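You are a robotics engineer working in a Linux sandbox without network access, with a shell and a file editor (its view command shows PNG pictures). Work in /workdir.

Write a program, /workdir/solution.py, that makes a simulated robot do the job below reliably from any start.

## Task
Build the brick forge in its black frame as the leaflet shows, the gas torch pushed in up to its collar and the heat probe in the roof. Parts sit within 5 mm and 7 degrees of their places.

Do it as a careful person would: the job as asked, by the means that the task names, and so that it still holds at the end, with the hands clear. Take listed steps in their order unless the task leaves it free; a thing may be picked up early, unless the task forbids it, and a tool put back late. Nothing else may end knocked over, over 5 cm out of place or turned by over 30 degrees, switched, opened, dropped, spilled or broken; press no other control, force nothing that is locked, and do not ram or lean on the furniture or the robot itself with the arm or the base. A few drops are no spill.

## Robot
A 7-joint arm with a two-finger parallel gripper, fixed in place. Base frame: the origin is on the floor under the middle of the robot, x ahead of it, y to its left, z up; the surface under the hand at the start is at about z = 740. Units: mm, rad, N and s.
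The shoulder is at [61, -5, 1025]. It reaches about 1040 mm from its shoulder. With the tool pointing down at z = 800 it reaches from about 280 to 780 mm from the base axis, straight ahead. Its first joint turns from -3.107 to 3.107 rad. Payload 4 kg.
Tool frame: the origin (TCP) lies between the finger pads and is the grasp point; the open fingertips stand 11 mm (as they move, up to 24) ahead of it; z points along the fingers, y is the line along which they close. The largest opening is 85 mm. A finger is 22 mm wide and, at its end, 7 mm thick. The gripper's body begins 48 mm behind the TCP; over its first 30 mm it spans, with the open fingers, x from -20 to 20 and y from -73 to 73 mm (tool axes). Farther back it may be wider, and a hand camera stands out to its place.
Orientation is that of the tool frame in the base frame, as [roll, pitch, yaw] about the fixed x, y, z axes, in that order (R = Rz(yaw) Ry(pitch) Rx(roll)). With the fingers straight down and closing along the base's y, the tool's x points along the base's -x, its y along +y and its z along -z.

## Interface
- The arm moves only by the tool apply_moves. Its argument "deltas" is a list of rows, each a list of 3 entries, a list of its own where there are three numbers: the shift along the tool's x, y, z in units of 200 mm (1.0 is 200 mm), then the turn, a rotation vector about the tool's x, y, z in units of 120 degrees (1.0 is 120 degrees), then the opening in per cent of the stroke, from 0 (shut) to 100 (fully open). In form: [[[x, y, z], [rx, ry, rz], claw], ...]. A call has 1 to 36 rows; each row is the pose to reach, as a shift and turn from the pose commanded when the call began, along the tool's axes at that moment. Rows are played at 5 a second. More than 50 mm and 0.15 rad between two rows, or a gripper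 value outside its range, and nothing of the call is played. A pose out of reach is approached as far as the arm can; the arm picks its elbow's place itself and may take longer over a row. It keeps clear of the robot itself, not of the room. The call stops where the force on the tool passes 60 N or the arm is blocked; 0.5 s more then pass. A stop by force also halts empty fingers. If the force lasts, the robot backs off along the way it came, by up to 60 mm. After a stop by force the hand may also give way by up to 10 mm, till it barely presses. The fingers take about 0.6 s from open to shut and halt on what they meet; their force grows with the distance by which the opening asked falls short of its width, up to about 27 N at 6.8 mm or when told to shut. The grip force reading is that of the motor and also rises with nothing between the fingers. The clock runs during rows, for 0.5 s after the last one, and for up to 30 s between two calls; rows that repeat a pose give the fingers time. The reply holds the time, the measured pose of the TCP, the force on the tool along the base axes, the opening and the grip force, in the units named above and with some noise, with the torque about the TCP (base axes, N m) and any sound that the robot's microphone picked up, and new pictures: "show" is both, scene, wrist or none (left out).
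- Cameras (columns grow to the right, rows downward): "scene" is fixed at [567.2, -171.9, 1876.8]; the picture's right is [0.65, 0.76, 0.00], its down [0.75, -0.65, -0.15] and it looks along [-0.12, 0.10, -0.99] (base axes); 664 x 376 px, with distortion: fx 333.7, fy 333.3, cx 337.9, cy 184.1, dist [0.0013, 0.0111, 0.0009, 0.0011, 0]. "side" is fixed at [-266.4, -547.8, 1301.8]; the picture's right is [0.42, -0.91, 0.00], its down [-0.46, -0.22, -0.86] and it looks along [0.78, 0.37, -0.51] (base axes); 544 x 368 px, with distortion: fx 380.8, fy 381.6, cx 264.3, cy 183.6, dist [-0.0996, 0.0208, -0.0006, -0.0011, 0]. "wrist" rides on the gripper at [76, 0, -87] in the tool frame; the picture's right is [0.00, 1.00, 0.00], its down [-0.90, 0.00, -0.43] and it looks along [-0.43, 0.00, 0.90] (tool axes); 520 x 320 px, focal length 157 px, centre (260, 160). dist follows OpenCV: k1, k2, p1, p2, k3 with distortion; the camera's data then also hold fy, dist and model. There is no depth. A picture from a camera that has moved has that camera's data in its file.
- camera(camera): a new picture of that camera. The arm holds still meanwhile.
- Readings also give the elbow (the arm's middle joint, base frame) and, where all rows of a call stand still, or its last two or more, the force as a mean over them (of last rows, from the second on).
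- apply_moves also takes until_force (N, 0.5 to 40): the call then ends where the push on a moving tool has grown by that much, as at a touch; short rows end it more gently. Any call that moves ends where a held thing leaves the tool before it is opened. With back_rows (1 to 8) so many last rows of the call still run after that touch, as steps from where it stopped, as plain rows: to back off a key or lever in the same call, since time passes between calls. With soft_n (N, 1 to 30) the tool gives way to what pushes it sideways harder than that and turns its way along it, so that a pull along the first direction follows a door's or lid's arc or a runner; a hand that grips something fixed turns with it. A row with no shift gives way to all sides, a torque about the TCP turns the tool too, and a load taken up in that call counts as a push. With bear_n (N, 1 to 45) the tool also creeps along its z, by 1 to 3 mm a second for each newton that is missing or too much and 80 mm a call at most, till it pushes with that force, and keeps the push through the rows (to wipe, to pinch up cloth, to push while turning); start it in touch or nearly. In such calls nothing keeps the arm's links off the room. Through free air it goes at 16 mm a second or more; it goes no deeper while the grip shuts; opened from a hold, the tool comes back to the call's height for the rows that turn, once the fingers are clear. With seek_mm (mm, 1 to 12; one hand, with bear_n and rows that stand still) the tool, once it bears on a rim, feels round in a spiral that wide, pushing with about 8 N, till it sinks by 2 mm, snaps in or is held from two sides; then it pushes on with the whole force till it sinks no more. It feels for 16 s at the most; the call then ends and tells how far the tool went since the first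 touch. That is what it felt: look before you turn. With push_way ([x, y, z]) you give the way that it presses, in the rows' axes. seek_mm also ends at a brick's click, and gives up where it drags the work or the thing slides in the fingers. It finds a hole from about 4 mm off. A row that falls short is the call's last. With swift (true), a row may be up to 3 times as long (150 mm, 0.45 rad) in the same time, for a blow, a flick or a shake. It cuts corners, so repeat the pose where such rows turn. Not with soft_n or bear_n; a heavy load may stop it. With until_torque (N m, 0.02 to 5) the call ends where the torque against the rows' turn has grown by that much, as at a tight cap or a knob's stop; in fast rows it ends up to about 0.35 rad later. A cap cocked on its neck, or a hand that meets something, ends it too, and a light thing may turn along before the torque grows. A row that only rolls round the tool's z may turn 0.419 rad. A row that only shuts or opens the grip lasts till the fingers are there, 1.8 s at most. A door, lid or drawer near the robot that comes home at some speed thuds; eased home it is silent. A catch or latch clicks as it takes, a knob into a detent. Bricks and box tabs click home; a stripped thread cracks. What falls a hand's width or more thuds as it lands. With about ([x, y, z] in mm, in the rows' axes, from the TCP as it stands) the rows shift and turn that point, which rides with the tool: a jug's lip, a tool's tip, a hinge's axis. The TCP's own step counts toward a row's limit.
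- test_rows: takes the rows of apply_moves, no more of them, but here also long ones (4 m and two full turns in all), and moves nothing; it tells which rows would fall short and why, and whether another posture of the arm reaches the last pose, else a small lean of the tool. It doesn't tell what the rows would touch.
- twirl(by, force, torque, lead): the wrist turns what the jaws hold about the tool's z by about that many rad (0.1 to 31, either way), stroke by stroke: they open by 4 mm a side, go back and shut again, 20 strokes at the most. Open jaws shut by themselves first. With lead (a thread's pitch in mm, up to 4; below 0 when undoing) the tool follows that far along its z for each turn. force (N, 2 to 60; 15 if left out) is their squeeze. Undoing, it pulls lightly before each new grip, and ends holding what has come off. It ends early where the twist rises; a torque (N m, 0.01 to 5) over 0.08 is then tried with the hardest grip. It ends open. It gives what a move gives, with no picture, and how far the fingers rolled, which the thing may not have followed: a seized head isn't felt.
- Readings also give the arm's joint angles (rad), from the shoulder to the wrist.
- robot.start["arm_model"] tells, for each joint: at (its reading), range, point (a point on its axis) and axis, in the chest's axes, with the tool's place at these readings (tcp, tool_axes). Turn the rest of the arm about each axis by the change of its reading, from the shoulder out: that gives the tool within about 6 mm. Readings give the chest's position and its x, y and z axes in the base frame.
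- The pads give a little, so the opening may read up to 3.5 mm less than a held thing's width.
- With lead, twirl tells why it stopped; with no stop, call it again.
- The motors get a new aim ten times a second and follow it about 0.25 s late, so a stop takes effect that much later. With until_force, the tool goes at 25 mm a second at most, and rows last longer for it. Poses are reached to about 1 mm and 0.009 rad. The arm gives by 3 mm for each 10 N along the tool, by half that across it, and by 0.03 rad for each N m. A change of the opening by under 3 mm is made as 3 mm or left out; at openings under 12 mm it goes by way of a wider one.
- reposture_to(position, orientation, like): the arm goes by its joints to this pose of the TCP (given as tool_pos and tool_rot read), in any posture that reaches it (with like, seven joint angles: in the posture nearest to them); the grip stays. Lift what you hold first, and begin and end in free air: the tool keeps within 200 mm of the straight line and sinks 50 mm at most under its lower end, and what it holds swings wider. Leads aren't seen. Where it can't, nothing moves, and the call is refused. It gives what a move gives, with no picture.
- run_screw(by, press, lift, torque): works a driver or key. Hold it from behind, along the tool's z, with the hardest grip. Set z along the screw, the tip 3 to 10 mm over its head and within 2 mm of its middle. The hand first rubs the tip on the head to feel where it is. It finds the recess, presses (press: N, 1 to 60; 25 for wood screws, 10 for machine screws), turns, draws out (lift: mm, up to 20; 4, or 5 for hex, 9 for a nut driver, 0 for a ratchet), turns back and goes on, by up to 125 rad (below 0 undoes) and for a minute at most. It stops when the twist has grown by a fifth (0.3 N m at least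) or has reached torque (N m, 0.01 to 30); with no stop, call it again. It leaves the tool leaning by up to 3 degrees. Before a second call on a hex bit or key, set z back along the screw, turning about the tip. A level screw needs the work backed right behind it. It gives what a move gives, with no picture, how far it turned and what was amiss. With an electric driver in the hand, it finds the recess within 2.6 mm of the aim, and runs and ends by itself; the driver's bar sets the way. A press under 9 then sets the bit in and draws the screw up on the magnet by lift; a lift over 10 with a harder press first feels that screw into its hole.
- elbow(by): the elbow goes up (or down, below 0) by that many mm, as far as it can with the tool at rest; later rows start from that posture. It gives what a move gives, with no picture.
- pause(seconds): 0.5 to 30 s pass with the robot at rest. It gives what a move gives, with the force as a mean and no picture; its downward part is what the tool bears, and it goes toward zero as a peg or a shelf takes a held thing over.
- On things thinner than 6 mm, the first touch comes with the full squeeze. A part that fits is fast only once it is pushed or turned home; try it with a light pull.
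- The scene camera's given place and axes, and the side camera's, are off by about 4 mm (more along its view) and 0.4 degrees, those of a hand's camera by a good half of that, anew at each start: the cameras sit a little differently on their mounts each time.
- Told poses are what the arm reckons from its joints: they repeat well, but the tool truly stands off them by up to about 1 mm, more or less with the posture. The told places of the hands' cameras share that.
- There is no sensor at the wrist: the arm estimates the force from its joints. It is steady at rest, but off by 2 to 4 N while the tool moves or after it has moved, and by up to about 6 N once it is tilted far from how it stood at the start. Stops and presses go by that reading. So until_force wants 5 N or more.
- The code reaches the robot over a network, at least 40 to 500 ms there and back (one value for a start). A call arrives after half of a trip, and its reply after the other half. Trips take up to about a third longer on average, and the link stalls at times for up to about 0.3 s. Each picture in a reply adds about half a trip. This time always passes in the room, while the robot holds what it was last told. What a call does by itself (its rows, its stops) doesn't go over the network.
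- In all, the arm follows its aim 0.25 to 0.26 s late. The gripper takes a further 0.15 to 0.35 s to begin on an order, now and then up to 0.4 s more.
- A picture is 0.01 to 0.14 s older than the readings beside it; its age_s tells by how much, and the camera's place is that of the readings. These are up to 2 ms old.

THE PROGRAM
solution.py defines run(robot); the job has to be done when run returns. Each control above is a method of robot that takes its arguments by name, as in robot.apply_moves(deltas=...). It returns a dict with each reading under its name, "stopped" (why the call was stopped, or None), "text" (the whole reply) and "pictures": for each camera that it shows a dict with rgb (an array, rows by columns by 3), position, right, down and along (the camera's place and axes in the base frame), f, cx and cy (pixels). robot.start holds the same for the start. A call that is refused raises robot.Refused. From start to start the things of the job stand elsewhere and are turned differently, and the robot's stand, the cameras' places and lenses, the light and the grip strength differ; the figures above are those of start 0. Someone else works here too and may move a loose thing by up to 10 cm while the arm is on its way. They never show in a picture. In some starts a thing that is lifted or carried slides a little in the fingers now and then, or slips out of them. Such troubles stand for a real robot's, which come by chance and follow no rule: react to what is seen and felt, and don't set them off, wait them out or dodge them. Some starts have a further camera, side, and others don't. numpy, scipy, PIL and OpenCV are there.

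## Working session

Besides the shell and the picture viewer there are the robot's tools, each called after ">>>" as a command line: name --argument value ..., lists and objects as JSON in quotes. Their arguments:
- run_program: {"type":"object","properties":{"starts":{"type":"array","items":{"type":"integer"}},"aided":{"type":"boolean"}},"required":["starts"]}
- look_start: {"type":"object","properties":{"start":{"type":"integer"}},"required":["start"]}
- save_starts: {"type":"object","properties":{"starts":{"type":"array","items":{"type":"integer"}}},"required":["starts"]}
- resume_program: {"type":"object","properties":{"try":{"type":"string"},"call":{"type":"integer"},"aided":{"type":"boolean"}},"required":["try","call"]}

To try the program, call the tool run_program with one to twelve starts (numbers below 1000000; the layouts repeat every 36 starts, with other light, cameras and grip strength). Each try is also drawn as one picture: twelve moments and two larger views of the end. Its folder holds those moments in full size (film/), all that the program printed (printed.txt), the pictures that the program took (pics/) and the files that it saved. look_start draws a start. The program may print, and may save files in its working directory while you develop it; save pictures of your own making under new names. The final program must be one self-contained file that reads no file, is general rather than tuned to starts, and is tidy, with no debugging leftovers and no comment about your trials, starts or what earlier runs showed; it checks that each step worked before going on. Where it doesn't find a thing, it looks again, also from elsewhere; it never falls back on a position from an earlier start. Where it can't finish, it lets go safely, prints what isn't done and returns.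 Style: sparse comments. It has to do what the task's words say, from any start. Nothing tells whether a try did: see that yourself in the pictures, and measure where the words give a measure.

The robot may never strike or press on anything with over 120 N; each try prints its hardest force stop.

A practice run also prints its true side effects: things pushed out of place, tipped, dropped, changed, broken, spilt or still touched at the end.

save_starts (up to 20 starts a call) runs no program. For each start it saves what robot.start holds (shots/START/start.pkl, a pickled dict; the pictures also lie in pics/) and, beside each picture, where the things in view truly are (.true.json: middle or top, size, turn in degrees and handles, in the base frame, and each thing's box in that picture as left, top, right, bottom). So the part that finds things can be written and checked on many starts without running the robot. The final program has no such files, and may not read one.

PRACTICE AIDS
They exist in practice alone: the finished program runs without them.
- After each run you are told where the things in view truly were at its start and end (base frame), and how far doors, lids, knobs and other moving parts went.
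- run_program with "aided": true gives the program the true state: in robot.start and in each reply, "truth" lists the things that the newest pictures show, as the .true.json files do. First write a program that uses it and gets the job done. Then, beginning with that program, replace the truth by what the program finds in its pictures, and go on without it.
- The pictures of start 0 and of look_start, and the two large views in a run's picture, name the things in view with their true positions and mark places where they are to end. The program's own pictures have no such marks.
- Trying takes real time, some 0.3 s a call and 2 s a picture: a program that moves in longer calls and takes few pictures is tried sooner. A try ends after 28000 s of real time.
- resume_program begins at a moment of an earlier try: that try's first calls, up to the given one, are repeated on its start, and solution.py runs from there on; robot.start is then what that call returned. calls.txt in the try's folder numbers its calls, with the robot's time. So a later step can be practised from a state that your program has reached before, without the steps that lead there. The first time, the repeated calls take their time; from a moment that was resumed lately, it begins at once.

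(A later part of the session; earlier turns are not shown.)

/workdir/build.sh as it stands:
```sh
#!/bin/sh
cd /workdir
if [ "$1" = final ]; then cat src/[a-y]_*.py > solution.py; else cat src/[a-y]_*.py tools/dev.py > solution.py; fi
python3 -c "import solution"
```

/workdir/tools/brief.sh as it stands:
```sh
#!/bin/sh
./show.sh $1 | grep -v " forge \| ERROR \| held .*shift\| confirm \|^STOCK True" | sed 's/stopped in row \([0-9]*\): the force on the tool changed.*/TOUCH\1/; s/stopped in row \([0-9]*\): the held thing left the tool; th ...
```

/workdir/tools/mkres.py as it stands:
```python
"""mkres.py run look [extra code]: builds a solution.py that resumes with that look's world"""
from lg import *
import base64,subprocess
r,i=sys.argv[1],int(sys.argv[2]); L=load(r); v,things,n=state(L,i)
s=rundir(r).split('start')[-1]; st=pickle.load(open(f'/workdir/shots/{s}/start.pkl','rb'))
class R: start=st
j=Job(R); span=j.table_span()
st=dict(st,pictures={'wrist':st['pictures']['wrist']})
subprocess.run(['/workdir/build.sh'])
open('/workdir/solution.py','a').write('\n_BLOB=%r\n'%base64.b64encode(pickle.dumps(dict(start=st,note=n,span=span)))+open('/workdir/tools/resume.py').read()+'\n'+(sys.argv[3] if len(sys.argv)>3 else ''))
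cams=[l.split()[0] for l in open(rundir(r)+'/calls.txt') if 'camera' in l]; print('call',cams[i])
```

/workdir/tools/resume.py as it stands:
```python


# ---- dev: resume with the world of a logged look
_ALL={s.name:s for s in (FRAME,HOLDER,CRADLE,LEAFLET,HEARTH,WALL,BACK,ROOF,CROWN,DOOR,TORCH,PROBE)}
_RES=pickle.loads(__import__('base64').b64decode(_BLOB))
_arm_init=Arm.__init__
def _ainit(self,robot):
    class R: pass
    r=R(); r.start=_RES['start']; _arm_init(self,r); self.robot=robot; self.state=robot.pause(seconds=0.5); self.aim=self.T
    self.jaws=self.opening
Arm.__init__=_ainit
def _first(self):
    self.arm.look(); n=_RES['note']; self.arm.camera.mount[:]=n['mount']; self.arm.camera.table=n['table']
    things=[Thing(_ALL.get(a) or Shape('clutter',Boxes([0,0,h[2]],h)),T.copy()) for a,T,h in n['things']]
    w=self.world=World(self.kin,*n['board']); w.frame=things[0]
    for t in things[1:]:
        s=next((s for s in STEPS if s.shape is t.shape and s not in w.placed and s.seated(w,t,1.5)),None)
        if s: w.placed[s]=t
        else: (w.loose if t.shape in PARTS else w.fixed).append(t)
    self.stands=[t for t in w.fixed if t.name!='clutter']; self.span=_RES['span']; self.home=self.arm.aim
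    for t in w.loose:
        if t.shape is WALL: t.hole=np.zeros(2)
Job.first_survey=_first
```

>>> resume_program --try "046_start7221" --call 437 --aided true

```text
start 7221: the program ran to its end; ended at 1465 s after 296 calls; force stops 0; side effects: none; picture: runs/049_start7221/film.png
truly, at the start (base frame, mm): hearth slab middle [691.0, 294.0, 751.0], turned 178.0 degrees; plain wall brick middle [536.0, 337.0, 778.0], turned -58.0 degrees; drilled wall brick middle [676.0, 555.0, 778.0], turned -10.0 degrees; back brick middle [416.0, 294.0, 770.0], turned 83.0 degrees; roof brick middle [474.0, 451.0, 756.0], turned 3.0 degrees; door brick middle [640.0, 78.0, 781.0], turned -5.0 degrees; roof brick middle [367.0, -235.0, 756.0], turned 82.0 degrees; door brick middle [395.0, -13.0, 781.0], turned 129.0 degrees; drilled roof brick middle [679.0, -52.0, 766.0], turned 103.0 degrees; gas torch middle [528.0, -247.0, 759.0], turned -154.0 degrees; heat probe middle [671.0, -241.0, 750.0], turned -34.0 degrees
truly, at the end (base frame, mm): hearth slab middle [525.0, 160.0, 765.0], turned -90.0 degrees; plain wall brick middle [525.0, 206.0, 798.0], turned -90.0 degrees; drilled wall brick middle [525.0, 115.0, 798.0], turned 90.0 degrees; back brick middle [585.0, 161.0, 806.0], turned 90.0 degrees; roof brick middle [578.0, 161.0, 852.0], turned -90.0 degrees; door brick middle [428.0, 201.0, 795.0], turned 90.0 degrees; roof brick middle [473.0, 161.0, 852.0], turned 90.0 degrees; door brick middle [429.0, 120.0, 795.0], turned 90.0 degrees; drilled roof brick middle [527.0, 161.0, 862.0], turned 90.0 degrees; gas torch middle [524.0, 39.0, 798.0], turned -90.0 degrees; heat probe middle [526.0, 161.0, 868.0], turned 34.0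 degrees; leaflet middle [847.0, 211.0, 873.0], turned -92.0 degrees
the left door is out of its place
left door: the door brick is not where it was
left door: the door brick has slipped out of the fingers
left door: the door brick has slipped out of the fingers
the forge is built
```

```bash
cd /workdir/tools; ./brief.sh 049_start7221 | head -50; python3 - 047_start7218 14 "LOST=np.array([676,-98,778]);
$(cat extra.txt)" < mkres.py
```

```text
  ANYWHERE door
STOCK False 0 ['leafl', 'probe', 'torch', 'clutt', 'clutt', 'clutt'] holes crown
PLACED 0.19 0.59 0.77 0.00 0.94 0.77 0.58 0.78 0.88
  ANYWHERE door ('[424,142,800]', '[0.5,-0.48,0.72]', np.float64(0.91), 'tr [-0.8,1.2,-0.6] tilt 137')
MOVE door -> aside c2.3 w40.0 o48 G [2,0,53] z [0.12,-0.08,-0.99] @733
MOVE door -> aside c1.1 w32.0 o40 G [0,-11,35] z [0.43,-0.26,-0.86] @897
TROUBLE the door is not where it was
  NOT STAYING door [424,142,800] 0.24 0.49
PLACED 0.70 0.69 0.78 0.00 0.93 0.77 0.54 0.78 0.89
MOVE door -> aside c1.0 w32.0 o50 G [0,14,-6] z [0.05,-0.6,-0.8] @962
   t1094 play 9 jaws 0/21.1  off [2.6,4.4,79.9] [6,-6,-30] F [-4,-0,1] LEFT4 ['heard: thud, thud']
TROUBLE the door has slipped out of the fingers
MOVE door -> left door c1.0 w40.0 o66 G [-7,0,43] z [-0,0.12,-0.99] @1045
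   t1170 play 12 jaws 0/10.0  off [0.2,0,-0.8] [-1,-2,4] F [1,-1,0] stopped in row 12: the held thing left the tool; the command ['heard: th
TROUBLE the door has slipped out of the fingers
PLACED 0.64 0.80 0.85 0.00 0.91 0.76 0.61 0.86 0.92
MOVE door -> aside c1.0 w32.0 o58 G [0,14,-6] z [0.59,0.12,-0.8] @1115
MOVE door -> left door c1.0 w40.0 o66 G [7,0,-43] z [-0,0.12,-0.99] @1164
MOVE door -> aside c1.3 w32.0 o58 G [0,13,7] z [-0.25,0.67,-0.7] @1206
MOVE door -> right door c1.0 w40.0 o66 G [-7,0,43] z [-0.01,0.12,-0.99] @1251
PLACED 0.03 0.11 0.78 0.00 0.84 0.68 0.43 0.83 0.92 0.89 0.78
END @1313
call 57
```

>>> resume_program --try "046_start7218" --call 68 --aided true

```text
start 7218: the program ran to its end; ended at 1189 s after 478 calls; force stops 0; side effects: none; picture: runs/050_start7218/film.png
truly, at the start (base frame, mm): hearth slab middle [697.0, -337.0, 751.0], turned -38.0 degrees; plain wall brick middle [676.0, -98.0, 778.0], turned 38.0 degrees; drilled wall brick middle [850.0, -29.0, 778.0], turned 170.0 degrees; back brick middle [359.0, -187.0, 770.0], turned 72.0 degrees; roof brick middle [695.0, 45.0, 756.0], turned -47.0 degrees; door brick middle [460.0, -87.0, 781.0], turned 72.0 degrees; roof brick middle [379.0, -269.0, 756.0], turned 45.0 degrees; door brick middle [288.0, -325.0, 781.0], turned -67.0 degrees; drilled roof brick middle [560.0, -464.0, 766.0], turned -134.0 degrees; gas torch middle [339.0, -431.0, 776.0], turned -135.0 degrees; heat probe middle [415.0, -514.0, 750.0], turned 106.0 degrees
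truly, at the end (base frame, mm): hearth slab middle [590.0, -223.0, 765.0], turned 45.0 degrees; plain wall brick middle [623.0, -191.0, 798.0], turned -135.0 degrees; drilled wall brick middle [559.0, -255.0, 798.0], turned -135.0 degrees; back brick middle [634.0, -266.0, 806.0], turned 45.0 degrees; roof brick middle [553.0, -185.0, 852.0], turned 45.0 degrees; door brick middle [550.0, -125.0, 795.0], turned -135.0 degrees; roof brick middle [628.0, -261.0, 852.0], turned -135.0 degrees; door brick middle [493.0, -182.0, 795.0], turned 45.0 degrees; drilled roof brick middle [591.0, -223.0, 862.0], turned -135.0 degrees; gas torch middle [504.0, -308.0, 798.0], turned -135.0 degrees; heat probe middle [591.0, -223.0, 868.0], turned 136.0 degrees
plain wall: the arm was stopped on its way
back roof brick: the fingers did not close on the roof brick
drilled roof brick: the drilled roof brick has slipped out of the fingers
the forge is built
```

```bash
cd /workdir/tools; ./show.sh 050_start7218 | cut -c1-175 | sed -n 1,22p; ./show.sh 050_start7218 | grep -B5 -A4 "did not close" | cut -c1-175; cat show.sh
```

```text
  #0 ERROR hearth slab mean [-0.4,-0.1,-0.4] max [0.6,0.3,0.8] tr [-0.2,0.7,-0.4] tilt 0
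  ANYWHERE wall brick ('[571,-192,792]', '[0,1,-0.01]', np.float64(0.94), 'tr [-0.5,-0,0.2] tilt 90')
STOCK True 10 ['leafl', 'probe', 'torch', 'clutt', 'clutt'] holes [0.55,2.01] [0.03,5.96] crown [[0.02,0.55],[2.5,2.95]]
PLACED 0.74
MOVE wall brick -> aside cost 5.8 width 76.0 open 85 G [38,15,0] z [0.46,-0.39,-0.8] real 147
  #9 confirm wall brick [570.8,-192.1,792.1] moved [0.3,-0.1,-0.1] s 0.91 colour 0.96 tr [-0.2,-0.1,0.1] tilt 90
  #10 held wall brick shift [0.5,-0.5,-0.7] turn [1,-16,0] s 0.89 tr [-0.3,-0.6,-1.4] tilt 90 f[-34.9,7.5,50.6]
   t270 play 5 jaws 0/76.0  off [0.7,0.7,0.3] [2,-2,-3] F [-1,0,-6]  
  #11 held wall brick shift [-0.2,-0.2,0.2] turn [0,-2,-0] s 0.78 tr [-0.6,-0.5,-0.9] tilt 90 f[-34.6,8,116.1]
   t279 play 10 jaws 0/76.0  off [-0.1,0.3,0.6] [-3,5,-2] F [0,-0,-6]  
   t284 play 10 jaws 0/76.0  off [1.1,0.1,-1.2] [-4,4,-1] F [-1,0,-6]  
   t288 play 9 jaws 0/76.0  off [-0.3,-0.5,0.1] [-2,-2,4] F [-2,-0,-7]  
  #12 held wall brick shift [-0.2,0.4,-0.2] turn [-1,6,0] s 0.61 tr [-0.6,0.6,0.9] tilt 90 f[-135.6,-484,176]
MOVE wall brick -> aside cost 1.0 width 32.0 open 58 G [-70,0,6] z [-0.34,-0.5,-0.8] real 205
   t304 play 12 jaws 85/85.2  off [-54,-79.7,-22.5] [455,-201,753] F [-1,1,-3]  
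TROUBLE the arm was stopped on its way
   t306 play 4 jaws 85/85.2 [15] off [1,-1.8,-34.4] [-4,7,3] F [0,0,-3]  
   t307 play 4 jaws 85/85.2  off [0.8,-2.5,-124.4] [-8,9,-2] F [-0,0,-4]  
STOCK True 10 ['leafl', 'probe', 'torch', 'clutt', 'clutt'] holes [0.56,2.9] [0.03,6.84] crown [[0.02,0.55],[1.58,1.9]]
MOVE wall brick -> aside cost 1.0 width 32.0 open 58 G [-70,0,6] z [-0.34,-0.5,-0.8] real 245
  #20 confirm wall brick [150.9,-469.1,816] moved [-2.2,-0.4,0] s 0.87 colour 0.96 tr [-1.1,-0.1,0] tilt 90
  #21 held wall brick shift [0.1,0.2,0.2] turn [3,2,-1] s 0.90 tr [-0.4,-0.9,0.3] tilt 90 f[-137.2,-484.8,76.3]
  #40 ERROR back brick mean [0.8,-0.6,-0.1] max [0.9,0.7,0.1] tr [-1.1,-0.1,-0.3] tilt 0
  #40 ERROR back brick mean [0.8,-0.6,-0.1] max [0.9,0.7,0.1] tr [-1.1,-0.1,-0.3] tilt 0
MOVE roof brick -> back roof brick cost 0.6 width 48.0 open 74 G [0,0,17] z [-0,-0,-1] real 403
  #41 confirm roof brick [378,-269.3,756] moved [-0.4,-0.4,-0] s 0.94 colour 0.98 tr [-1,-0.3,0] tilt 0
   t575 play 1 jaws 0/0.0  off [0,0.3,-0.3] [-4,2,2] F [-0,0,-1]  
TROUBLE the fingers did not close on the roof brick
  NOT STAYING roof brick [378,-269,756] 0.03 0.00
STOCK True 7 ['leafl', 'probe', 'torch', 'clutt', 'clutt'] holes crown [[0.04,1.15],[2.04,2.42]]
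PLACED 0.63 0.88 0.93 0.87
MOVE roof brick -> back roof brick cost 0.6 width 48.0 open 74 G [0,1,17] z [-0.08,-0.09,-0.99] real 452
#!/bin/sh
d=/workdir/runs/$1; [ -d $d ] || d=$(ls -d /workdir/runs/$1* | tail -1)
cut -c1-190 $d/dev.txt | sed 's/support/s/; s/vs truth/tr/; s/ in frame / f/; s/\.0\([],]\)/\1/g'
```

```bash
cd /workdir; ./build.sh; awk 'length>120' src/*.py; cp -r src /tmp/src_051
```

```text
(no output)
```

>>> run_program --starts '[3601,3602,3604,3605,3608,3609,3610,7214,7215,7217,7218,7222]' --aided true

```text
start 3601: the program ran to its end; ended at 767 s after 430 calls; force stops 0; side effects: none; picture: runs/051_start3601/film.png
truly, at the start (base frame, mm): hearth slab middle [392.0, 302.0, 751.0], turned -84.0 degrees; plain wall brick middle [676.0, 150.0, 778.0], turned 172.0 degrees; drilled wall brick middle [642.0, 517.0, 778.0], turned 58.0 degrees; back brick middle [365.0, -68.0, 770.0], turned -166.0 degrees; roof brick middle [440.0, 482.0, 756.0], turned 52.0 degrees; door brick middle [338.0, 194.0, 781.0], turned -91.0 degrees; roof brick middle [555.0, -249.0, 756.0], turned 90.0 degrees; door brick middle [452.0, 28.0, 781.0], turned -126.0 degrees; drilled roof brick middle [622.0, -100.0, 766.0], turned -27.0 degrees; gas torch middle [495.0, -165.0, 776.0], turned -90.0 degrees; heat probe middle [689.0, -219.0, 750.0], turned 19.0 degrees
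truly, at the end (base frame, mm): hearth slab middle [526.0, 161.0, 765.0], turned 90.0 degrees; plain wall brick middle [525.0, 206.0, 798.0], turned -90.0 degrees; drilled wall brick middle [525.0, 117.0, 798.0], turned -90.0 degrees; back brick middle [586.0, 161.0, 806.0], turned -90.0 degrees; roof brick middle [578.0, 160.0, 852.0], turned 90.0 degrees; door brick middle [429.0, 201.0, 795.0], turned 91.0 degrees; roof brick middle [472.0, 161.0, 852.0], turned -90.0 degrees; door brick middle [429.0, 119.0, 795.0], turned 90.0 degrees; drilled roof brick middle [525.0, 160.0, 862.0], turned -90.0 degrees; gas torch middle [525.0, 41.0, 798.0], turned -90.0 degrees; heat probe middle [525.0, 161.0, 868.0], turned 132.0 degrees; leaflet middle [829.0, 107.0, 873.0], turned -90.0 degrees
front roof brick: the roof brick has slipped out of the fingers
front roof brick: the fingers met something on their way to the roof brick
the forge is built

start 3602: the program ran to its end; ended at 684 s after 379 calls; force stops 0; side effects: none; picture: runs/051_start3602/film.png
truly, at the start (base frame, mm): hearth slab middle [377.0, 134.0, 751.0], turned -3.0 degrees; plain wall brick middle [445.0, 354.0, 778.0], turned -178.0 degrees; drilled wall brick middle [559.0, 372.0, 778.0], turned 72.0 degrees; back brick middle [485.0, 229.0, 770.0], turned -119.0 degrees; roof brick middle [614.0, 512.0, 756.0], turned 87.0 degrees; door brick middle [643.0, 220.0, 781.0], turned -115.0 degrees; roof brick middle [440.0, -263.0, 756.0], turned -45.0 degrees; door brick middle [660.0, -172.0, 781.0], turned -142.0 degrees; drilled roof brick middle [687.0, -304.0, 766.0], turned 175.0 degrees; gas torch middle [545.0, -215.0, 776.0], turned -90.0 degrees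; heat probe middle [721.0, 12.0, 750.0], turned -170.0 degrees
truly, at the end (base frame, mm): hearth slab middle [576.0, 110.0, 765.0], turned 90.0 degrees; plain wall brick middle [576.0, 156.0, 798.0], turned -90.0 degrees; drilled wall brick middle [575.0, 65.0, 798.0], turned 90.0 degrees; back brick middle [636.0, 111.0, 806.0], turned -90.0 degrees; roof brick middle [628.0, 110.0, 852.0], turned -90.0 degrees; door brick middle [477.0, 152.0, 795.0], turned -90.0 degrees; roof brick middle [523.0, 110.0, 852.0], turned 90.0 degrees; door brick middle [479.0, 71.0, 795.0], turned -90.0 degrees; drilled roof brick middle [575.0, 110.0, 862.0], turned -90.0 degrees; gas torch middle [576.0, -11.0, 798.0], turned -90.0 degrees; heat probe middle [575.0, 111.0, 868.0], turned 173.0 degrees; leaflet middle [887.0, 59.0, 873.0], turned -89.0 degrees
back roof brick: the roof brick has slipped out of the fingers
the forge is built

start 3604: the program ran to its end; ended at 1285 s after 693 calls; force stops 0; side effects: none; picture: runs/051_start3604/film.png
truly, at the start (base frame, mm): hearth slab middle [681.0, 116.0, 751.0], turned -4.0 degrees; plain wall brick middle [447.0, 470.0, 778.0], turned 65.0 degrees; drilled wall brick middle [521.0, 257.0, 778.0], turned -122.0 degrees; back brick middle [333.0, 132.0, 770.0], turned -55.0 degrees; roof brick middle [358.0, 266.0, 756.0], turned -21.0 degrees; door brick middle [349.0, -168.0, 781.0], turned -48.0 degrees; roof brick middle [384.0, -355.0, 756.0], turned 75.0 degrees; door brick middle [354.0, 26.0, 781.0], turned 148.0 degrees; drilled roof brick middle [676.0, -177.0, 766.0], turned -108.0 degrees; gas torch middle [477.0, -93.0, 761.0], turned 37.0 degrees; heat probe middle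 [487.0, 167.0, 750.0], turned -96.0 degrees
truly, at the end (base frame, mm): hearth slab middle [526.0, 60.0, 765.0], turned 90.0 degrees; plain wall brick middle [526.0, 106.0, 798.0], turned 90.0 degrees; drilled wall brick middle [526.0, 15.0, 798.0], turned -90.0 degrees; back brick middle [586.0, 61.0, 806.0], turned -90.0 degrees; roof brick middle [578.0, 61.0, 852.0], turned -90.0 degrees; door brick middle [428.0, 19.0, 795.0], turned -90.0 degrees; roof brick middle [472.0, 60.0, 852.0], turned 90.0 degrees; door brick middle [429.0, 100.0, 795.0], turned -90.0 degrees; drilled roof brick middle [526.0, 60.0, 862.0], turned -90.0 degrees; gas torch middle [526.0, -62.0, 798.0], turned -90.0 degrees; heat probe middle [525.0, 60.0, 868.0], turned 147.0 degrees; leaflet middle [848.0, 83.0, 873.0], turned -94.0 degrees
drilled roof brick: the drilled roof brick has slipped out of the fingers
drilled roof brick: the drilled roof brick has slipped out of the fingers
left door: the door brick has slipped out of the fingers
right door: the door brick has slipped out of the fingers
right door: the door brick has slipped out of the fingers
right door: the door brick has slipped out of the fingers
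the forge is built

start 3605: the program ran to its end; ended at 1036 s after 467 calls; force stops 0; side effects: none; picture: runs/051_start3605/film.png
truly, at the start (base frame, mm): hearth slab middle [304.0, 58.0, 751.0], turned 19.0 degrees; plain wall brick middle [515.0, 507.0, 778.0], turned 97.0 degrees; drilled wall brick middle [479.0, 322.0, 778.0], turned -75.0 degrees; back brick middle [603.0, 235.0, 770.0], turned -17.0 degrees; roof brick middle [341.0, 481.0, 756.0], turned 69.0 degrees; door brick middle [595.0, 169.0, 781.0], turned 25.0 degrees; roof brick middle [325.0, -304.0, 756.0], turned 18.0 degrees; door brick middle [290.0, -180.0, 781.0], turned 68.0 degrees; drilled roof brick middle [334.0, -72.0, 766.0], turned -4.0 degrees; gas torch middle [445.0, -215.0, 776.0], turned -90.0 degrees; heat probe middle [580.0, -193.0, 750.0], turned 48.0 degrees
truly, at the end (base frame, mm): hearth slab middle [476.0, 110.0, 765.0], turned 90.0 degrees; plain wall brick middle [476.0, 156.0, 798.0], turned -90.0 degrees; drilled wall brick middle [474.0, 67.0, 798.0], turned 90.0 degrees; back brick middle [536.0, 112.0, 806.0], turned 90.0 degrees; roof brick middle [528.0, 111.0, 852.0], turned 90.0 degrees; door brick middle [378.0, 152.0, 795.0], turned 90.0 degrees; roof brick middle [423.0, 111.0, 852.0], turned -90.0 degrees; door brick middle [379.0, 71.0, 795.0], turned -90.0 degrees; drilled roof brick middle [476.0, 111.0, 862.0], turned 91.0 degrees; gas torch middle [474.0, -9.0, 798.0], turned -90.0 degrees; heat probe middle [476.0, 111.0, 868.0], turned 13.0 degrees; leaflet middle [777.0, 148.0, 873.0], turned -93.0 degrees
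front roof brick: the roof brick has slipped out of the fingers
left door: the door brick is not where it was
the forge is built

start 3608: the program ran to its end; ended at 695 s after 368 calls; force stops 0; side effects: none; picture: runs/051_start3608/film.png
truly, at the start (base frame, mm): hearth slab middle [622.0, 257.0, 751.0], turned 25.0 degrees; plain wall brick middle [609.0, 532.0, 778.0], turned -108.0 degrees; drilled wall brick middle [471.0, 442.0, 778.0], turned 94.0 degrees; back brick middle [404.0, 533.0, 770.0], turned -101.0 degrees; roof brick middle [324.0, 610.0, 756.0], turned -109.0 degrees; door brick middle [617.0, 76.0, 781.0], turned 141.0 degrees; roof brick middle [345.0, 155.0, 756.0], turned 141.0 degrees; door brick middle [302.0, 395.0, 781.0], turned 173.0 degrees; drilled roof brick middle [579.0, -112.0, 766.0], turned 151.0 degrees; gas torch middle [467.0, 4.0, 759.0], turned -172.0 degrees; heat probe middle [434.0, -120.0, 750.0], turned 122.0 degrees
truly, at the end (base frame, mm): hearth slab middle [475.0, 311.0, 765.0], turned -90.0 degrees; plain wall brick middle [475.0, 356.0, 798.0], turned -90.0 degrees; drilled wall brick middle [475.0, 267.0, 798.0], turned 90.0 degrees; back brick middle [536.0, 311.0, 806.0], turned -90.0 degrees; roof brick middle [422.0, 310.0, 852.0], turned 90.0 degrees; door brick middle [379.0, 270.0, 795.0], turned -90.0 degrees; roof brick middle [528.0, 311.0, 852.0], turned -90.0 degrees; door brick middle [379.0, 351.0, 795.0], turned -90.0 degrees; drilled roof brick middle [475.0, 311.0, 862.0], turned 90.0 degrees; gas torch middle [474.0, 190.0, 798.0], turned -90.0 degrees; heat probe middle [476.0, 310.0, 868.0], turned 34.0 degrees; leaflet middle [797.0, 265.0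, 873.0], turned -91.0 degrees
left door: the door brick has slipped out of the fingers
the forge is built

start 3609: the program ran to its end; ended at 1176 s after 627 calls; force stops 0; side effects: none; picture: runs/051_start3609/film.png
truly, at the start (base frame, mm): hearth slab middle [602.0, 383.0, 751.0], turned -92.0 degrees; plain wall brick middle [645.0, 496.0, 778.0], turned -114.0 degrees; drilled wall brick middle [594.0, 620.0, 778.0], turned -67.0 degrees; back brick middle [713.0, 225.0, 770.0], turned -163.0 degrees; roof brick middle [404.0, 422.0, 756.0], turned -82.0 degrees; door brick middle [405.0, 46.0, 781.0], turned 93.0 degrees; roof brick middle [423.0, -190.0, 756.0], turned 44.0 degrees; door brick middle [478.0, 330.0, 781.0], turned 153.0 degrees; drilled roof brick middle [728.0, 146.0, 766.0], turned -175.0 degrees; gas torch middle [548.0, 26.0, 759.0], turned -4.0 degrees; heat probe middle [498.0, 82.0, 750.0], turned 19.0 degrees
truly, at the end (base frame, mm): hearth slab middle [575.0, 210.0, 765.0], turned 90.0 degrees; plain wall brick middle [575.0, 255.0, 798.0], turned 90.0 degrees; drilled wall brick middle [575.0, 165.0, 798.0], turned 90.0 degrees; back brick middle [636.0, 210.0, 806.0], turned 90.0 degrees; roof brick middle [628.0, 210.0, 852.0], turned -90.0 degrees; door brick middle [479.0, 170.0, 795.0], turned -90.0 degrees; roof brick middle [523.0, 210.0, 852.0], turned 90.0 degrees; door brick middle [478.0, 252.0, 795.0], turned -91.0 degrees; drilled roof brick middle [574.0, 210.0, 862.0], turned -90.0 degrees; gas torch middle [574.0, 89.0, 798.0], turned -90.0 degrees; heat probe middle [574.0, 210.0, 868.0], turned 146.0 degrees
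back brick: the back brick has slipped out of the fingers
right door: the door brick has slipped out of the fingers
right door: the door brick has slipped out of the fingers
right door: the door brick has slipped out of the fingers
right door: the door brick has slipped out of the fingers
the forge is built

start 3610: the program ran to its end; ended at 746 s after 392 calls; force stops 0; side effects: none; picture: runs/051_start3610/film.png
truly, at the start (base frame, mm): hearth slab middle [405.0, 267.0, 751.0], turned 98.0 degrees; plain wall brick middle [595.0, 257.0, 778.0], turned -57.0 degrees; drilled wall brick middle [524.0, 388.0, 778.0], turned 78.0 degrees; back brick middle [628.0, 155.0, 770.0], turned 4.0 degrees; roof brick middle [359.0, 499.0, 756.0], turned -56.0 degrees; door brick middle [287.0, 114.0, 781.0], turned -163.0 degrees; roof brick middle [350.0, -344.0, 756.0], turned 31.0 degrees; door brick middle [284.0, -175.0, 781.0], turned -144.0 degrees; drilled roof brick middle [537.0, -317.0, 766.0], turned 111.0 degrees; gas torch middle [392.0, -31.0, 759.0], turned 135.0 degrees; heat probe middle [464.0, -210.0, 754.0], turned -80.0 degrees
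truly, at the end (base frame, mm): hearth slab middle [476.0, 111.0, 765.0], turned -90.0 degrees; plain wall brick middle [476.0, 154.0, 798.0], turned -90.0 degrees; drilled wall brick middle [476.0, 66.0, 798.0], turned 90.0 degrees; back brick middle [536.0, 111.0, 806.0], turned -90.0 degrees; roof brick middle [528.0, 111.0, 852.0], turned 90.0 degrees; door brick middle [378.0, 152.0, 795.0], turned -90.0 degrees; roof brick middle [422.0, 111.0, 852.0], turned 90.0 degrees; door brick middle [378.0, 70.0, 795.0], turned 90.0 degrees; drilled roof brick middle [475.0, 111.0, 862.0], turned 90.0 degrees; gas torch middle [475.0, -10.0, 798.0], turned -90.0 degrees; heat probe middle [474.0, 112.0, 868.0], turned 158.0 degrees; leaflet middle [792.0, 26.0, 873.0], turned -87.0 degrees
drilled roof brick: the drilled roof brick has slipped out of the fingers
the forge is built

start 7214: the program ran to its end; ended at 834 s after 386 calls; force stops 0; side effects: none; picture: runs/051_start7214/film.png
truly, at the start (base frame, mm): hearth slab middle [682.0, 251.0, 751.0], turned -170.0 degrees; plain wall brick middle [606.0, 565.0, 778.0], turned -35.0 degrees; drilled wall brick middle [435.0, 567.0, 778.0], turned 84.0 degrees; back brick middle [464.0, 400.0, 770.0], turned -96.0 degrees; roof brick middle [610.0, 415.0, 756.0], turned 176.0 degrees; door brick middle [410.0, 30.0, 781.0], turned 50.0 degrees; roof brick middle [375.0, -48.0, 756.0], turned -175.0 degrees; door brick middle [411.0, -132.0, 781.0], turned 89.0 degrees; drilled roof brick middle [661.0, -73.0, 766.0], turned -3.0 degrees; gas torch middle [533.0, 218.0, 778.0], turned 97.0 degrees; heat probe middle [670.0, 82.0, 750.0], turned 21.0 degrees
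truly, at the end (base frame, mm): hearth slab middle [525.0, 260.0, 765.0], turned 90.0 degrees; plain wall brick middle [525.0, 304.0, 798.0], turned -90.0 degrees; drilled wall brick middle [525.0, 216.0, 798.0], turned 90.0 degrees; back brick middle [586.0, 261.0, 806.0], turned -90.0 degrees; roof brick middle [578.0, 261.0, 852.0], turned 90.0 degrees; door brick middle [428.0, 302.0, 795.0], turned -90.0 degrees; roof brick middle [473.0, 261.0, 852.0], turned -90.0 degrees; door brick middle [429.0, 220.0, 795.0], turned -90.0 degrees; drilled roof brick middle [525.0, 261.0, 862.0], turned 90.0 degrees; gas torch middle [525.0, 139.0, 798.0], turned -90.0 degrees; heat probe middle [525.0, 261.0, 868.0], turned 167.0 degrees; leaflet middle [858.0, 274.0, 873.0], turned -91.0 degrees
hearth slab: the hearth slab has slipped out of the fingers
the forge is built

start 7215: the program ran to its end; ended at 836 s after 407 calls; force stops 0; side effects: none; picture: runs/051_start7215/film.png
truly, at the start (base frame, mm): hearth slab middle [540.0, 424.0, 751.0], turned 126.0 degrees; plain wall brick middle [576.0, 645.0, 778.0], turned -90.0 degrees; drilled wall brick middle [611.0, 564.0, 778.0], turned 113.0 degrees; back brick middle [351.0, 470.0, 770.0], turned 20.0 degrees; roof brick middle [418.0, 588.0, 756.0], turned 42.0 degrees; door brick middle [663.0, 154.0, 781.0], turned -3.0 degrees; roof brick middle [384.0, -122.0, 756.0], turned -66.0 degrees; door brick middle [639.0, -65.0, 781.0], turned 176.0 degrees; drilled roof brick middle [600.0, -167.0, 766.0], turned 146.0 degrees; gas torch middle [420.0, 220.0, 777.0], turned -159.0 degrees; heat probe middle [423.0, 28.0, 750.0], turned -44.0 degrees
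truly, at the end (base frame, mm): hearth slab middle [526.0, 210.0, 765.0], turned 90.0 degrees; plain wall brick middle [525.0, 256.0, 798.0], turned -90.0 degrees; drilled wall brick middle [526.0, 167.0, 798.0], turned -90.0 degrees; back brick middle [586.0, 211.0, 806.0], turned -90.0 degrees; roof brick middle [473.0, 210.0, 852.0], turned -90.0 degrees; door brick middle [428.0, 251.0, 795.0], turned 90.0 degrees; roof brick middle [578.0, 211.0, 852.0], turned 90.0 degrees; door brick middle [427.0, 171.0, 795.0], turned -90.0 degrees; drilled roof brick middle [526.0, 210.0, 862.0], turned 90.0 degrees; gas torch middle [526.0, 91.0, 798.0], turned -90.0 degrees; heat probe middle [525.0, 211.0, 868.0], turned 177.0 degrees; leaflet middle [814.0, 256.0, 873.0], turned -91.0 degrees
gas torch: the gas torch has slipped out of the fingers
the forge is built

start 7217: the program ran to its end; ended at 831 s after 447 calls; force stops 0; side effects: none; picture: runs/051_start7217/film.png
truly, at the start (base frame, mm): hearth slab middle [378.0, 270.0, 751.0], turned 178.0 degrees; plain wall brick middle [667.0, 332.0, 778.0], turned -65.0 degrees; drilled wall brick middle [636.0, 486.0, 778.0], turned -34.0 degrees; back brick middle [707.0, 125.0, 770.0], turned -155.0 degrees; roof brick middle [527.0, 334.0, 756.0], turned -66.0 degrees; door brick middle [449.0, -158.0, 781.0], turned -20.0 degrees; roof brick middle [446.0, -262.0, 756.0], turned 110.0 degrees; door brick middle [481.0, -83.0, 781.0], turned -130.0 degrees; drilled roof brick middle [679.0, -172.0, 766.0], turned 137.0 degrees; gas torch middle [545.0, -215.0, 776.0], turned -90.0 degrees; heat probe middle [726.0, 24.0, 750.0], turned 97.0 degrees
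truly, at the end (base frame, mm): hearth slab middle [576.0, 110.0, 765.0], turned -90.0 degrees; plain wall brick middle [576.0, 156.0, 798.0], turned -90.0 degrees; drilled wall brick middle [576.0, 65.0, 798.0], turned -90.0 degrees; back brick middle [636.0, 112.0, 806.0], turned -90.0 degrees; roof brick middle [628.0, 111.0, 852.0], turned 90.0 degrees; door brick middle [479.0, 70.0, 795.0], turned -90.0 degrees; roof brick middle [522.0, 111.0, 852.0], turned -90.0 degrees; door brick middle [479.0, 151.0, 795.0], turned -90.0 degrees; drilled roof brick middle [575.0, 111.0, 862.0], turned 90.0 degrees; gas torch middle [576.0, -12.0, 798.0], turned -90.0 degrees; heat probe middle [575.0, 112.0, 868.0], turned -101.0 degrees; leaflet middle [902.0, 65.0, 873.0], turned -90.0 degrees
heat probe: the heat probe has slipped out of the fingers
heat probe: something new lies near the heat probe
the forge is built

start 7218: the program ran to its end; ended at 1752 s after 732 calls; force stops 0; side effects: wall port on the floor; picture: runs/051_start7218/film.png
truly, at the start (base frame, mm): hearth slab middle [697.0, -337.0, 751.0], turned -38.0 degrees; plain wall brick middle [676.0, -98.0, 778.0], turned 38.0 degrees; drilled wall brick middle [850.0, -29.0, 778.0], turned 170.0 degrees; back brick middle [359.0, -187.0, 770.0], turned 72.0 degrees; roof brick middle [695.0, 45.0, 756.0], turned -47.0 degrees; door brick middle [460.0, -87.0, 781.0], turned 72.0 degrees; roof brick middle [379.0, -269.0, 756.0], turned 45.0 degrees; door brick middle [288.0, -325.0, 781.0], turned -67.0 degrees; drilled roof brick middle [560.0, -464.0, 766.0], turned -134.0 degrees; gas torch middle [339.0, -431.0, 776.0], turned -135.0 degrees; heat probe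 middle [415.0, -514.0, 750.0], turned 106.0 degrees
truly, at the end (base frame, mm): hearth slab middle [591.0, -223.0, 765.0], turned 45.0 degrees; plain wall brick middle [623.0, -191.0, 798.0], turned 45.0 degrees; drilled wall brick middle [130.0, -468.0, 74.0], turned -175.0 degrees; back brick middle [359.0, -187.0, 770.0], turned 72.0 degrees; roof brick middle [695.0, 45.0, 756.0], turned -47.0 degrees; door brick middle [460.0, -87.0, 781.0], turned 72.0 degrees; roof brick middle [379.0, -269.0, 756.0], turned 45.0 degrees; door brick middle [288.0, -325.0, 781.0], turned -67.0 degrees; drilled roof brick middle [560.0, -464.0, 766.0], turned -134.0 degrees; gas torch middle [339.0, -431.0, 776.0], turned -135.0 degrees; heat probe middle [415.0, -514.0, 750.0], turned 106.0 degrees
plain wall: the wall brick has slipped out of the fingers
drilled wall: the wall brick has slipped out of the fingers
drilled wall: the wall brick has slipped out of the fingers
drilled wall: the wall brick has slipped out of the fingers
drilled wall: the wall brick has slipped out of the fingers
drilled wall: the drilled wall is not in sight
drilled wall: the drilled wall cannot be reached
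drilled wall: the drilled wall is not in sight
drilled wall: the drilled wall is not in sight
drilled wall: the drilled wall cannot be reached
drilled wall: the drilled wall is not in sight
drilled wall: the drilled wall is not in sight
drilled wall: the drilled wall is not in sight
drilled wall: the drilled wall is not in sight
stopped: the drilled wall could not be placed
not done: drilled wall, back brick, back roof brick, front roof brick, drilled roof brick, gas torch, heat probe, left door, right door

start 7222: the program ran to its end; ended at 1010 s after 520 calls; force stops 0; side effects: none; picture: runs/051_start7222/film.png
truly, at the start (base frame, mm): hearth slab middle [451.0, 678.0, 751.0], turned 109.0 degrees; plain wall brick middle [583.0, 413.0, 778.0], turned 67.0 degrees; drilled wall brick middle [348.0, 316.0, 778.0], turned 15.0 degrees; back brick middle [630.0, 265.0, 770.0], turned -72.0 degrees; roof brick middle [423.0, 531.0, 756.0], turned 140.0 degrees; door brick middle [538.0, -48.0, 781.0], turned -152.0 degrees; roof brick middle [363.0, 78.0, 756.0], turned -120.0 degrees; door brick middle [660.0, 175.0, 781.0], turned -6.0 degrees; drilled roof brick middle [632.0, -46.0, 766.0], turned -123.0 degrees; gas torch middle [491.0, 104.0, 759.0], turned -81.0 degrees; heat probe middle [547.0, -167.0, 750.0], turned 59.0 degrees
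truly, at the end (base frame, mm): hearth slab middle [525.0, 260.0, 765.0], turned -90.0 degrees; plain wall brick middle [526.0, 306.0, 798.0], turned 90.0 degrees; drilled wall brick middle [526.0, 215.0, 798.0], turned 90.0 degrees; back brick middle [586.0, 261.0, 806.0], turned -90.0 degrees; roof brick middle [473.0, 261.0, 852.0], turned 90.0 degrees; door brick middle [429.0, 220.0, 795.0], turned 90.0 degrees; roof brick middle [578.0, 260.0, 852.0], turned 90.0 degrees; door brick middle [428.0, 302.0, 795.0], turned -90.0 degrees; drilled roof brick middle [525.0, 261.0, 862.0], turned 90.0 degrees; gas torch middle [526.0, 138.0, 798.0], turned -90.0 degrees; heat probe middle [525.0, 262.0, 868.0], turned -167.0 degrees; leaflet middle [808.0, 230.0, 873.0], turned -88.0 degrees
front roof brick: the roof brick has slipped out of the fingers
right door: the door brick has slipped out of the fingers
the forge is built
```

```bash
cd /workdir/tools; ./show.sh 051_start7218 | grep -v "forge\|ERROR\|PLACED\|^STOCK" | sed 's/stopped in row \([0-9]*\): the held thing left the tool; the command[e]*/LEFT\1/; s/ brick//g' | cut -c1-150 | sed -n 7,62p; for s in 3609 3604; do echo == $s; ./brief.sh 051_start$s | grep -v "PLACED\|TROUBLE" | tail -14; done
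```

```text
   t109 play 8 jaws 0/54.8  off [-0.3,-0.1,-0.1] [-5,-0,1] F [1,-0,-6]  
  #10 held hearth slab shift [0.3,0,-0.1] turn [-0,-5,-3] s 0.82 tr [-0.2,0.3,-0.4] tilt 0 f[146.5,-8.9,111.6]
   t116 play 9 jaws 0/54.8  off [-0.1,0,0.2] [-3,-1,0] F [0,0,-6]  
  #11 held hearth slab shift [0.8,0.1,-0.3] turn [-0,3,1] s 0.85 tr [0.2,-0.3,-1] tilt 1 f[-4.8,0.2,72]
  #12 held hearth slab shift [0.1,-0.1,-0.1] turn [0,-7,1] s 0.82 tr [0,-0.5,-1.6] tilt 0 f[1.1,0,24.5]
MOVE wall -> plain wall cost 0.4 width 32.0 open 58 G [0,0,33] z [0,-0,-1] real 239
  #14 confirm wall [675.8,-98.6,778] moved [-0.1,-0.6,0] s 0.94 colour 0.98 tr [-0.2,-0.6,-0] tilt 0
  #15 held wall shift [0.2,-0.3,-0.5] turn [-1,-5,-1] s 0.76 tr [0.4,-0.5,-0.5] tilt 0 f[-27.5,148,37.5]
  #16 held wall shift [0,-0.2,0.1] turn [-0,-6,0] s 0.88 tr [-0.3,-0.9,-0.2] tilt 0 f[-27,148,136.8]
   t157 play 9 jaws 0/4.0  off [31.7,39.9,12.2] [-0,4,51] F [-2,0,-2] LEFT5 ['heard: thud']
TROUBLE the wall has slipped out of the fingers
MOVE wall -> plain wall cost 0.4 width 32.0 open 58 G [0,0,33] z [0,0,-1] real 318
  #25 confirm wall [675.5,-98.6,778] moved [0.1,-0.2,-0] s 0.95 colour 0.98 tr [-0.5,-0.6,0] tilt 0
  #26 held wall shift [0.5,-0.4,-0] turn [-1,-3,-1] s 0.79 tr [-0,0.4,-0] tilt 0 f[-27.8,147.7,38]
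  #27 held wall shift [-0.1,0.3,-0.2] turn [1,3,-1] s 0.85 tr [0.2,-0.2,-0.7] tilt 0 f[-28,148.1,137.3]
  #28 held wall shift [0,-0.3,0.4] turn [-1,-9,2] s 0.80 tr [0.5,-0.1,-0.3] tilt 0 f[-3.7,28.2,93.8]
  #29 held wall shift [-0.2,-0.2,0.9] turn [-0,8,-0] s 0.86 tr [0,-0,0.7] tilt 0 f[0.6,45.5,58.8]
MOVE wall -> drilled wall cost 3.3 width 32.0 open 58 G [-1,0,33] z [0.23,0.08,-0.97] real 366
  #31 confirm wall [849.6,-28.2,778] moved [-1.3,-0.3,-0] s 0.92 colour 0.98 tr [-0.4,0.8,0] tilt 0
  #32 held wall shift [-0.1,0.7,3.1] turn [2,-4,1] s 0.89 tr [-0.3,-0.1,1.3] tilt 13 f[38.1,313.2,141.4]
   t285 play 10 jaws 0/0.0  off [48.6,44.5,-5.3] [13,45,-416] F [-1,-0,-3] LEFT7 ['heard: thud']
TROUBLE the wall has slipped out of the fingers
MOVE wall -> aside cost 1.5 width 76.0 open 85 G [-3,9,0] z [0.45,0.56,-0.7] real 452
  #41 confirm wall [849.7,-140,756] moved [-0.4,0.2,-0] s 0.96 colour 0.95 tr [-0.3,-0,0] tilt 90
  #42 held wall shift [-0.2,0.2,0.3] turn [-2,-8,2] s 0.92 tr [0.6,-0.1,0.3] tilt 90 f[124.9,241.7,16.4]
  #43 held wall shift [0.4,0.1,-0.1] turn [0,-3,-0] s 0.92 tr [0.5,0,-0.5] tilt 90 f[124.8,241.7,115.6]
   t384 play 12 jaws 0/25.6  off [230.3,-38.3,-16.6] [2,3,-2] F [2,-2,-2] LEFT4 ['heard: thud']
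TROUBLE the wall has slipped out of the fingers
MOVE wall -> aside cost 1.5 width 76.0 open 85 G [-3,9,0] z [0.45,0.56,-0.7] real 545
  #52 confirm wall [848.5,-136.8,756] moved [-0.2,0,-0] s 0.96 colour 0.95 tr [0.5,0.2,0] tilt 90
  #53 held wall shift [-0.1,0.2,0.4] turn [-1,-8,1] s 0.90 tr [0.4,0.6,0.4] tilt 90 f[122.2,242.7,16.4]
  #54 held wall shift [-0,0.5,0.2] turn [-1,0,1] s 0.92 tr [0.3,-0.2,0.2] tilt 90 f[121.3,243.5,115.3]
   t489 play 11 jaws 0/38.4  off [0.4,-0.2,124.3] [-0,-1,-1] F [-1,1,-0] LEFT8 ['heard: thud']
TROUBLE the wall has slipped out of the fingers
MOVE wall -> aside cost 3.7 width 32.0 open 58 G [-70,0,6] z [0.29,-0.55,-0.78] real 665
  #63 confirm wall [162.2,-482.8,816] moved [0.4,1,-0] s 0.90 colour 0.88 tr [0.2,0.2,0] tilt 90
  #64 held wall shift [1.6,0.1,0.9] turn [-6,-6,6] s 0.92 tr [-0.5,0.1,0.5] tilt 90 f[-113.4,-476.5,177.6]
   t587 play 11 jaws 0/0.0  off [-35.1,-26.6,58] [-4,-379,488] F [-0,0,-1] LEFT4 
TROUBLE the wall has slipped out of the fingers
  ANYWHERE wall
  ANYWHERE wall
TROUBLE the drilled wall is not in sight
  ANYWHERE wall ('[664,-765,795]', '[-0.01,0.17,-0.98]', np.float64(0.71), 'tr [41.4,-574.1,-2.9] tilt 0')
TROUBLE the drilled wall cannot be reached
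  NOT STAYING wall [664,-765,795] 0.03 0.65
  ANYWHERE wall
  ANYWHERE wall
TROUBLE the drilled wall is not in sight
  ANYWHERE wall
  ANYWHERE wall
TROUBLE the drilled wall is not in sight
  ANYWHERE wall ('[667,-773,804]', '[0.33,0.38,0.86]', np.float64(0.68), 'tr [44,-581.7,6.5] tilt 0')
TROUBLE the drilled wall cannot be reached
  NOT STAYING wall [667,-773,804] 0.10 0.62
  ANYWHERE wall
  ANYWHERE wall
== 3609
MOVE heat probe -> heat probe c0.8 w28 o54 G [-46,-0,14] z [0.48,0.11,-0.87] @873
MOVE door -> left door c0.7 w40.0 o66 G [2,0,43] z [-0.05,-0.11,-0.99] @939
MOVE door -> right door c0.7 w40.0 o66 G [2,0,43] z [-0.12,-0.01,-0.99] @1000
   t720 play 3 jaws 0/12.2 [9] off [-1.4,-0.3,28.1] [-3,-3,-4] F [-0,0,1] LEFT2 
MOVE door -> aside c1.5 w40.0 o52 G [-15,0,9] z [0.26,-0.67,-0.7] @1118
MOVE door -> right door c0.7 w40.0 o66 G [-2,0,43] z [-0.06,-0.1,-0.99] @1190
   t874 play 8 jaws 0/3.8  off [19,-140.6,-0.1] [73,3,686] F [-1,1,-1] LEFT3 ['heard: thud']
MOVE door -> aside c1.5 w32.0 o58 G [0,26,10] z [-0.54,0.27,-0.8] @1269
   t950 play 8 jaws 0/11.5  off [-0.5,-0.3,-2.8] [-0,1,4] F [-0,-0,-1] LEFT8 
MOVE door -> aside c1.5 w32.0 o58 G [0,26,10] z [-0.54,0.27,-0.8] @1331
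   t1017 play 8 jaws 0/0.0  off [0.4,0.1,-31.2] [3,1,3] F [-1,0,-1] LEFT6 
MOVE door -> aside c2.5 w40.0 o66 G [-21,-0,-23] z [-0.56,0.23,-0.8] @1388
MOVE door -> right door c0.7 w40.0 o66 G [-2,0,-43] z [-0.06,-0.1,-0.99] @1432
END @1506
== 3604
MOVE door -> left door c1.0 w40.0 o66 G [7,0,43] z [-0.07,-0.1,-0.99] @940
   t714 play 8 jaws 0/0.0  off [-0.3,-0,-52.6] [2,-3,-1] F [-0,0,-1] LEFT4 
MOVE door -> left door c1.0 w40.0 o66 G [7,0,43] z [-0.06,-0.1,-0.99] @1043
MOVE door -> right door c1.0 w40.0 o66 G [7,0,43] z [-0.09,-0.08,-0.99] @1105
   t842 play 8 jaws 0/0.0  off [-0.9,-17.7,10.4] [-13,-13,222] F [-0,-2,1] LEFT4 
MOVE door -> aside c1.0 w32.0 o58 G [0,14,-6] z [0.11,0.6,-0.8] @1202
MOVE door -> right door c1.0 w40.0 o66 G [7,0,-43] z [0.09,0.07,-0.99] @1253
   t973 play 3 jaws 0/29.5 [9] off [-2.9,-0.2,45.6] [1,1,-1] F [-2,0,-1] LEFT2 
MOVE door -> aside c1.3 w32.0 o50 G [0,13,7] z [-0.08,0.71,-0.7] @1340
   t1054 play 8 jaws 0/0.0  off [-0.1,-0.1,-15.7] [1,-0,-1] F [-2,1,0] LEFT7 
MOVE door -> aside c2.3 w82.0 o85 G [-18,0,0] z [0,-0,-1] @1430
MOVE door -> aside c1.2 w40.0 o66 G [-16,0,-8] z [-0.6,0.07,-0.8] @1504
MOVE door -> right door c1.0 w40.0 o66 G [-7,-0,-43] z [0.07,-0.09,-0.99] @1548
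END @1616
```

```bash
cd /workdir; ls; wc -l src/*.py; cat build.sh; diff -r src /tmp/src_051 && echo same
```

```text
build.sh
pics
runs
shots
solution.py
src
start0
tools
   173 src/a_geom.py
   172 src/b_models.py
   227 src/c_vision.py
    64 src/d_kin.py
   422 src/e_detect.py
    79 src/f_arm.py
   484 src/g_plan.py
   460 src/h_job.py
  2081 total
#!/bin/sh
cd /workdir
if [ "$1" = final ]; then cat src/[a-y]_*.py > solution.py; else cat src/[a-y]_*.py tools/dev.py > solution.py; fi
python3 -c "import solution"
same
```

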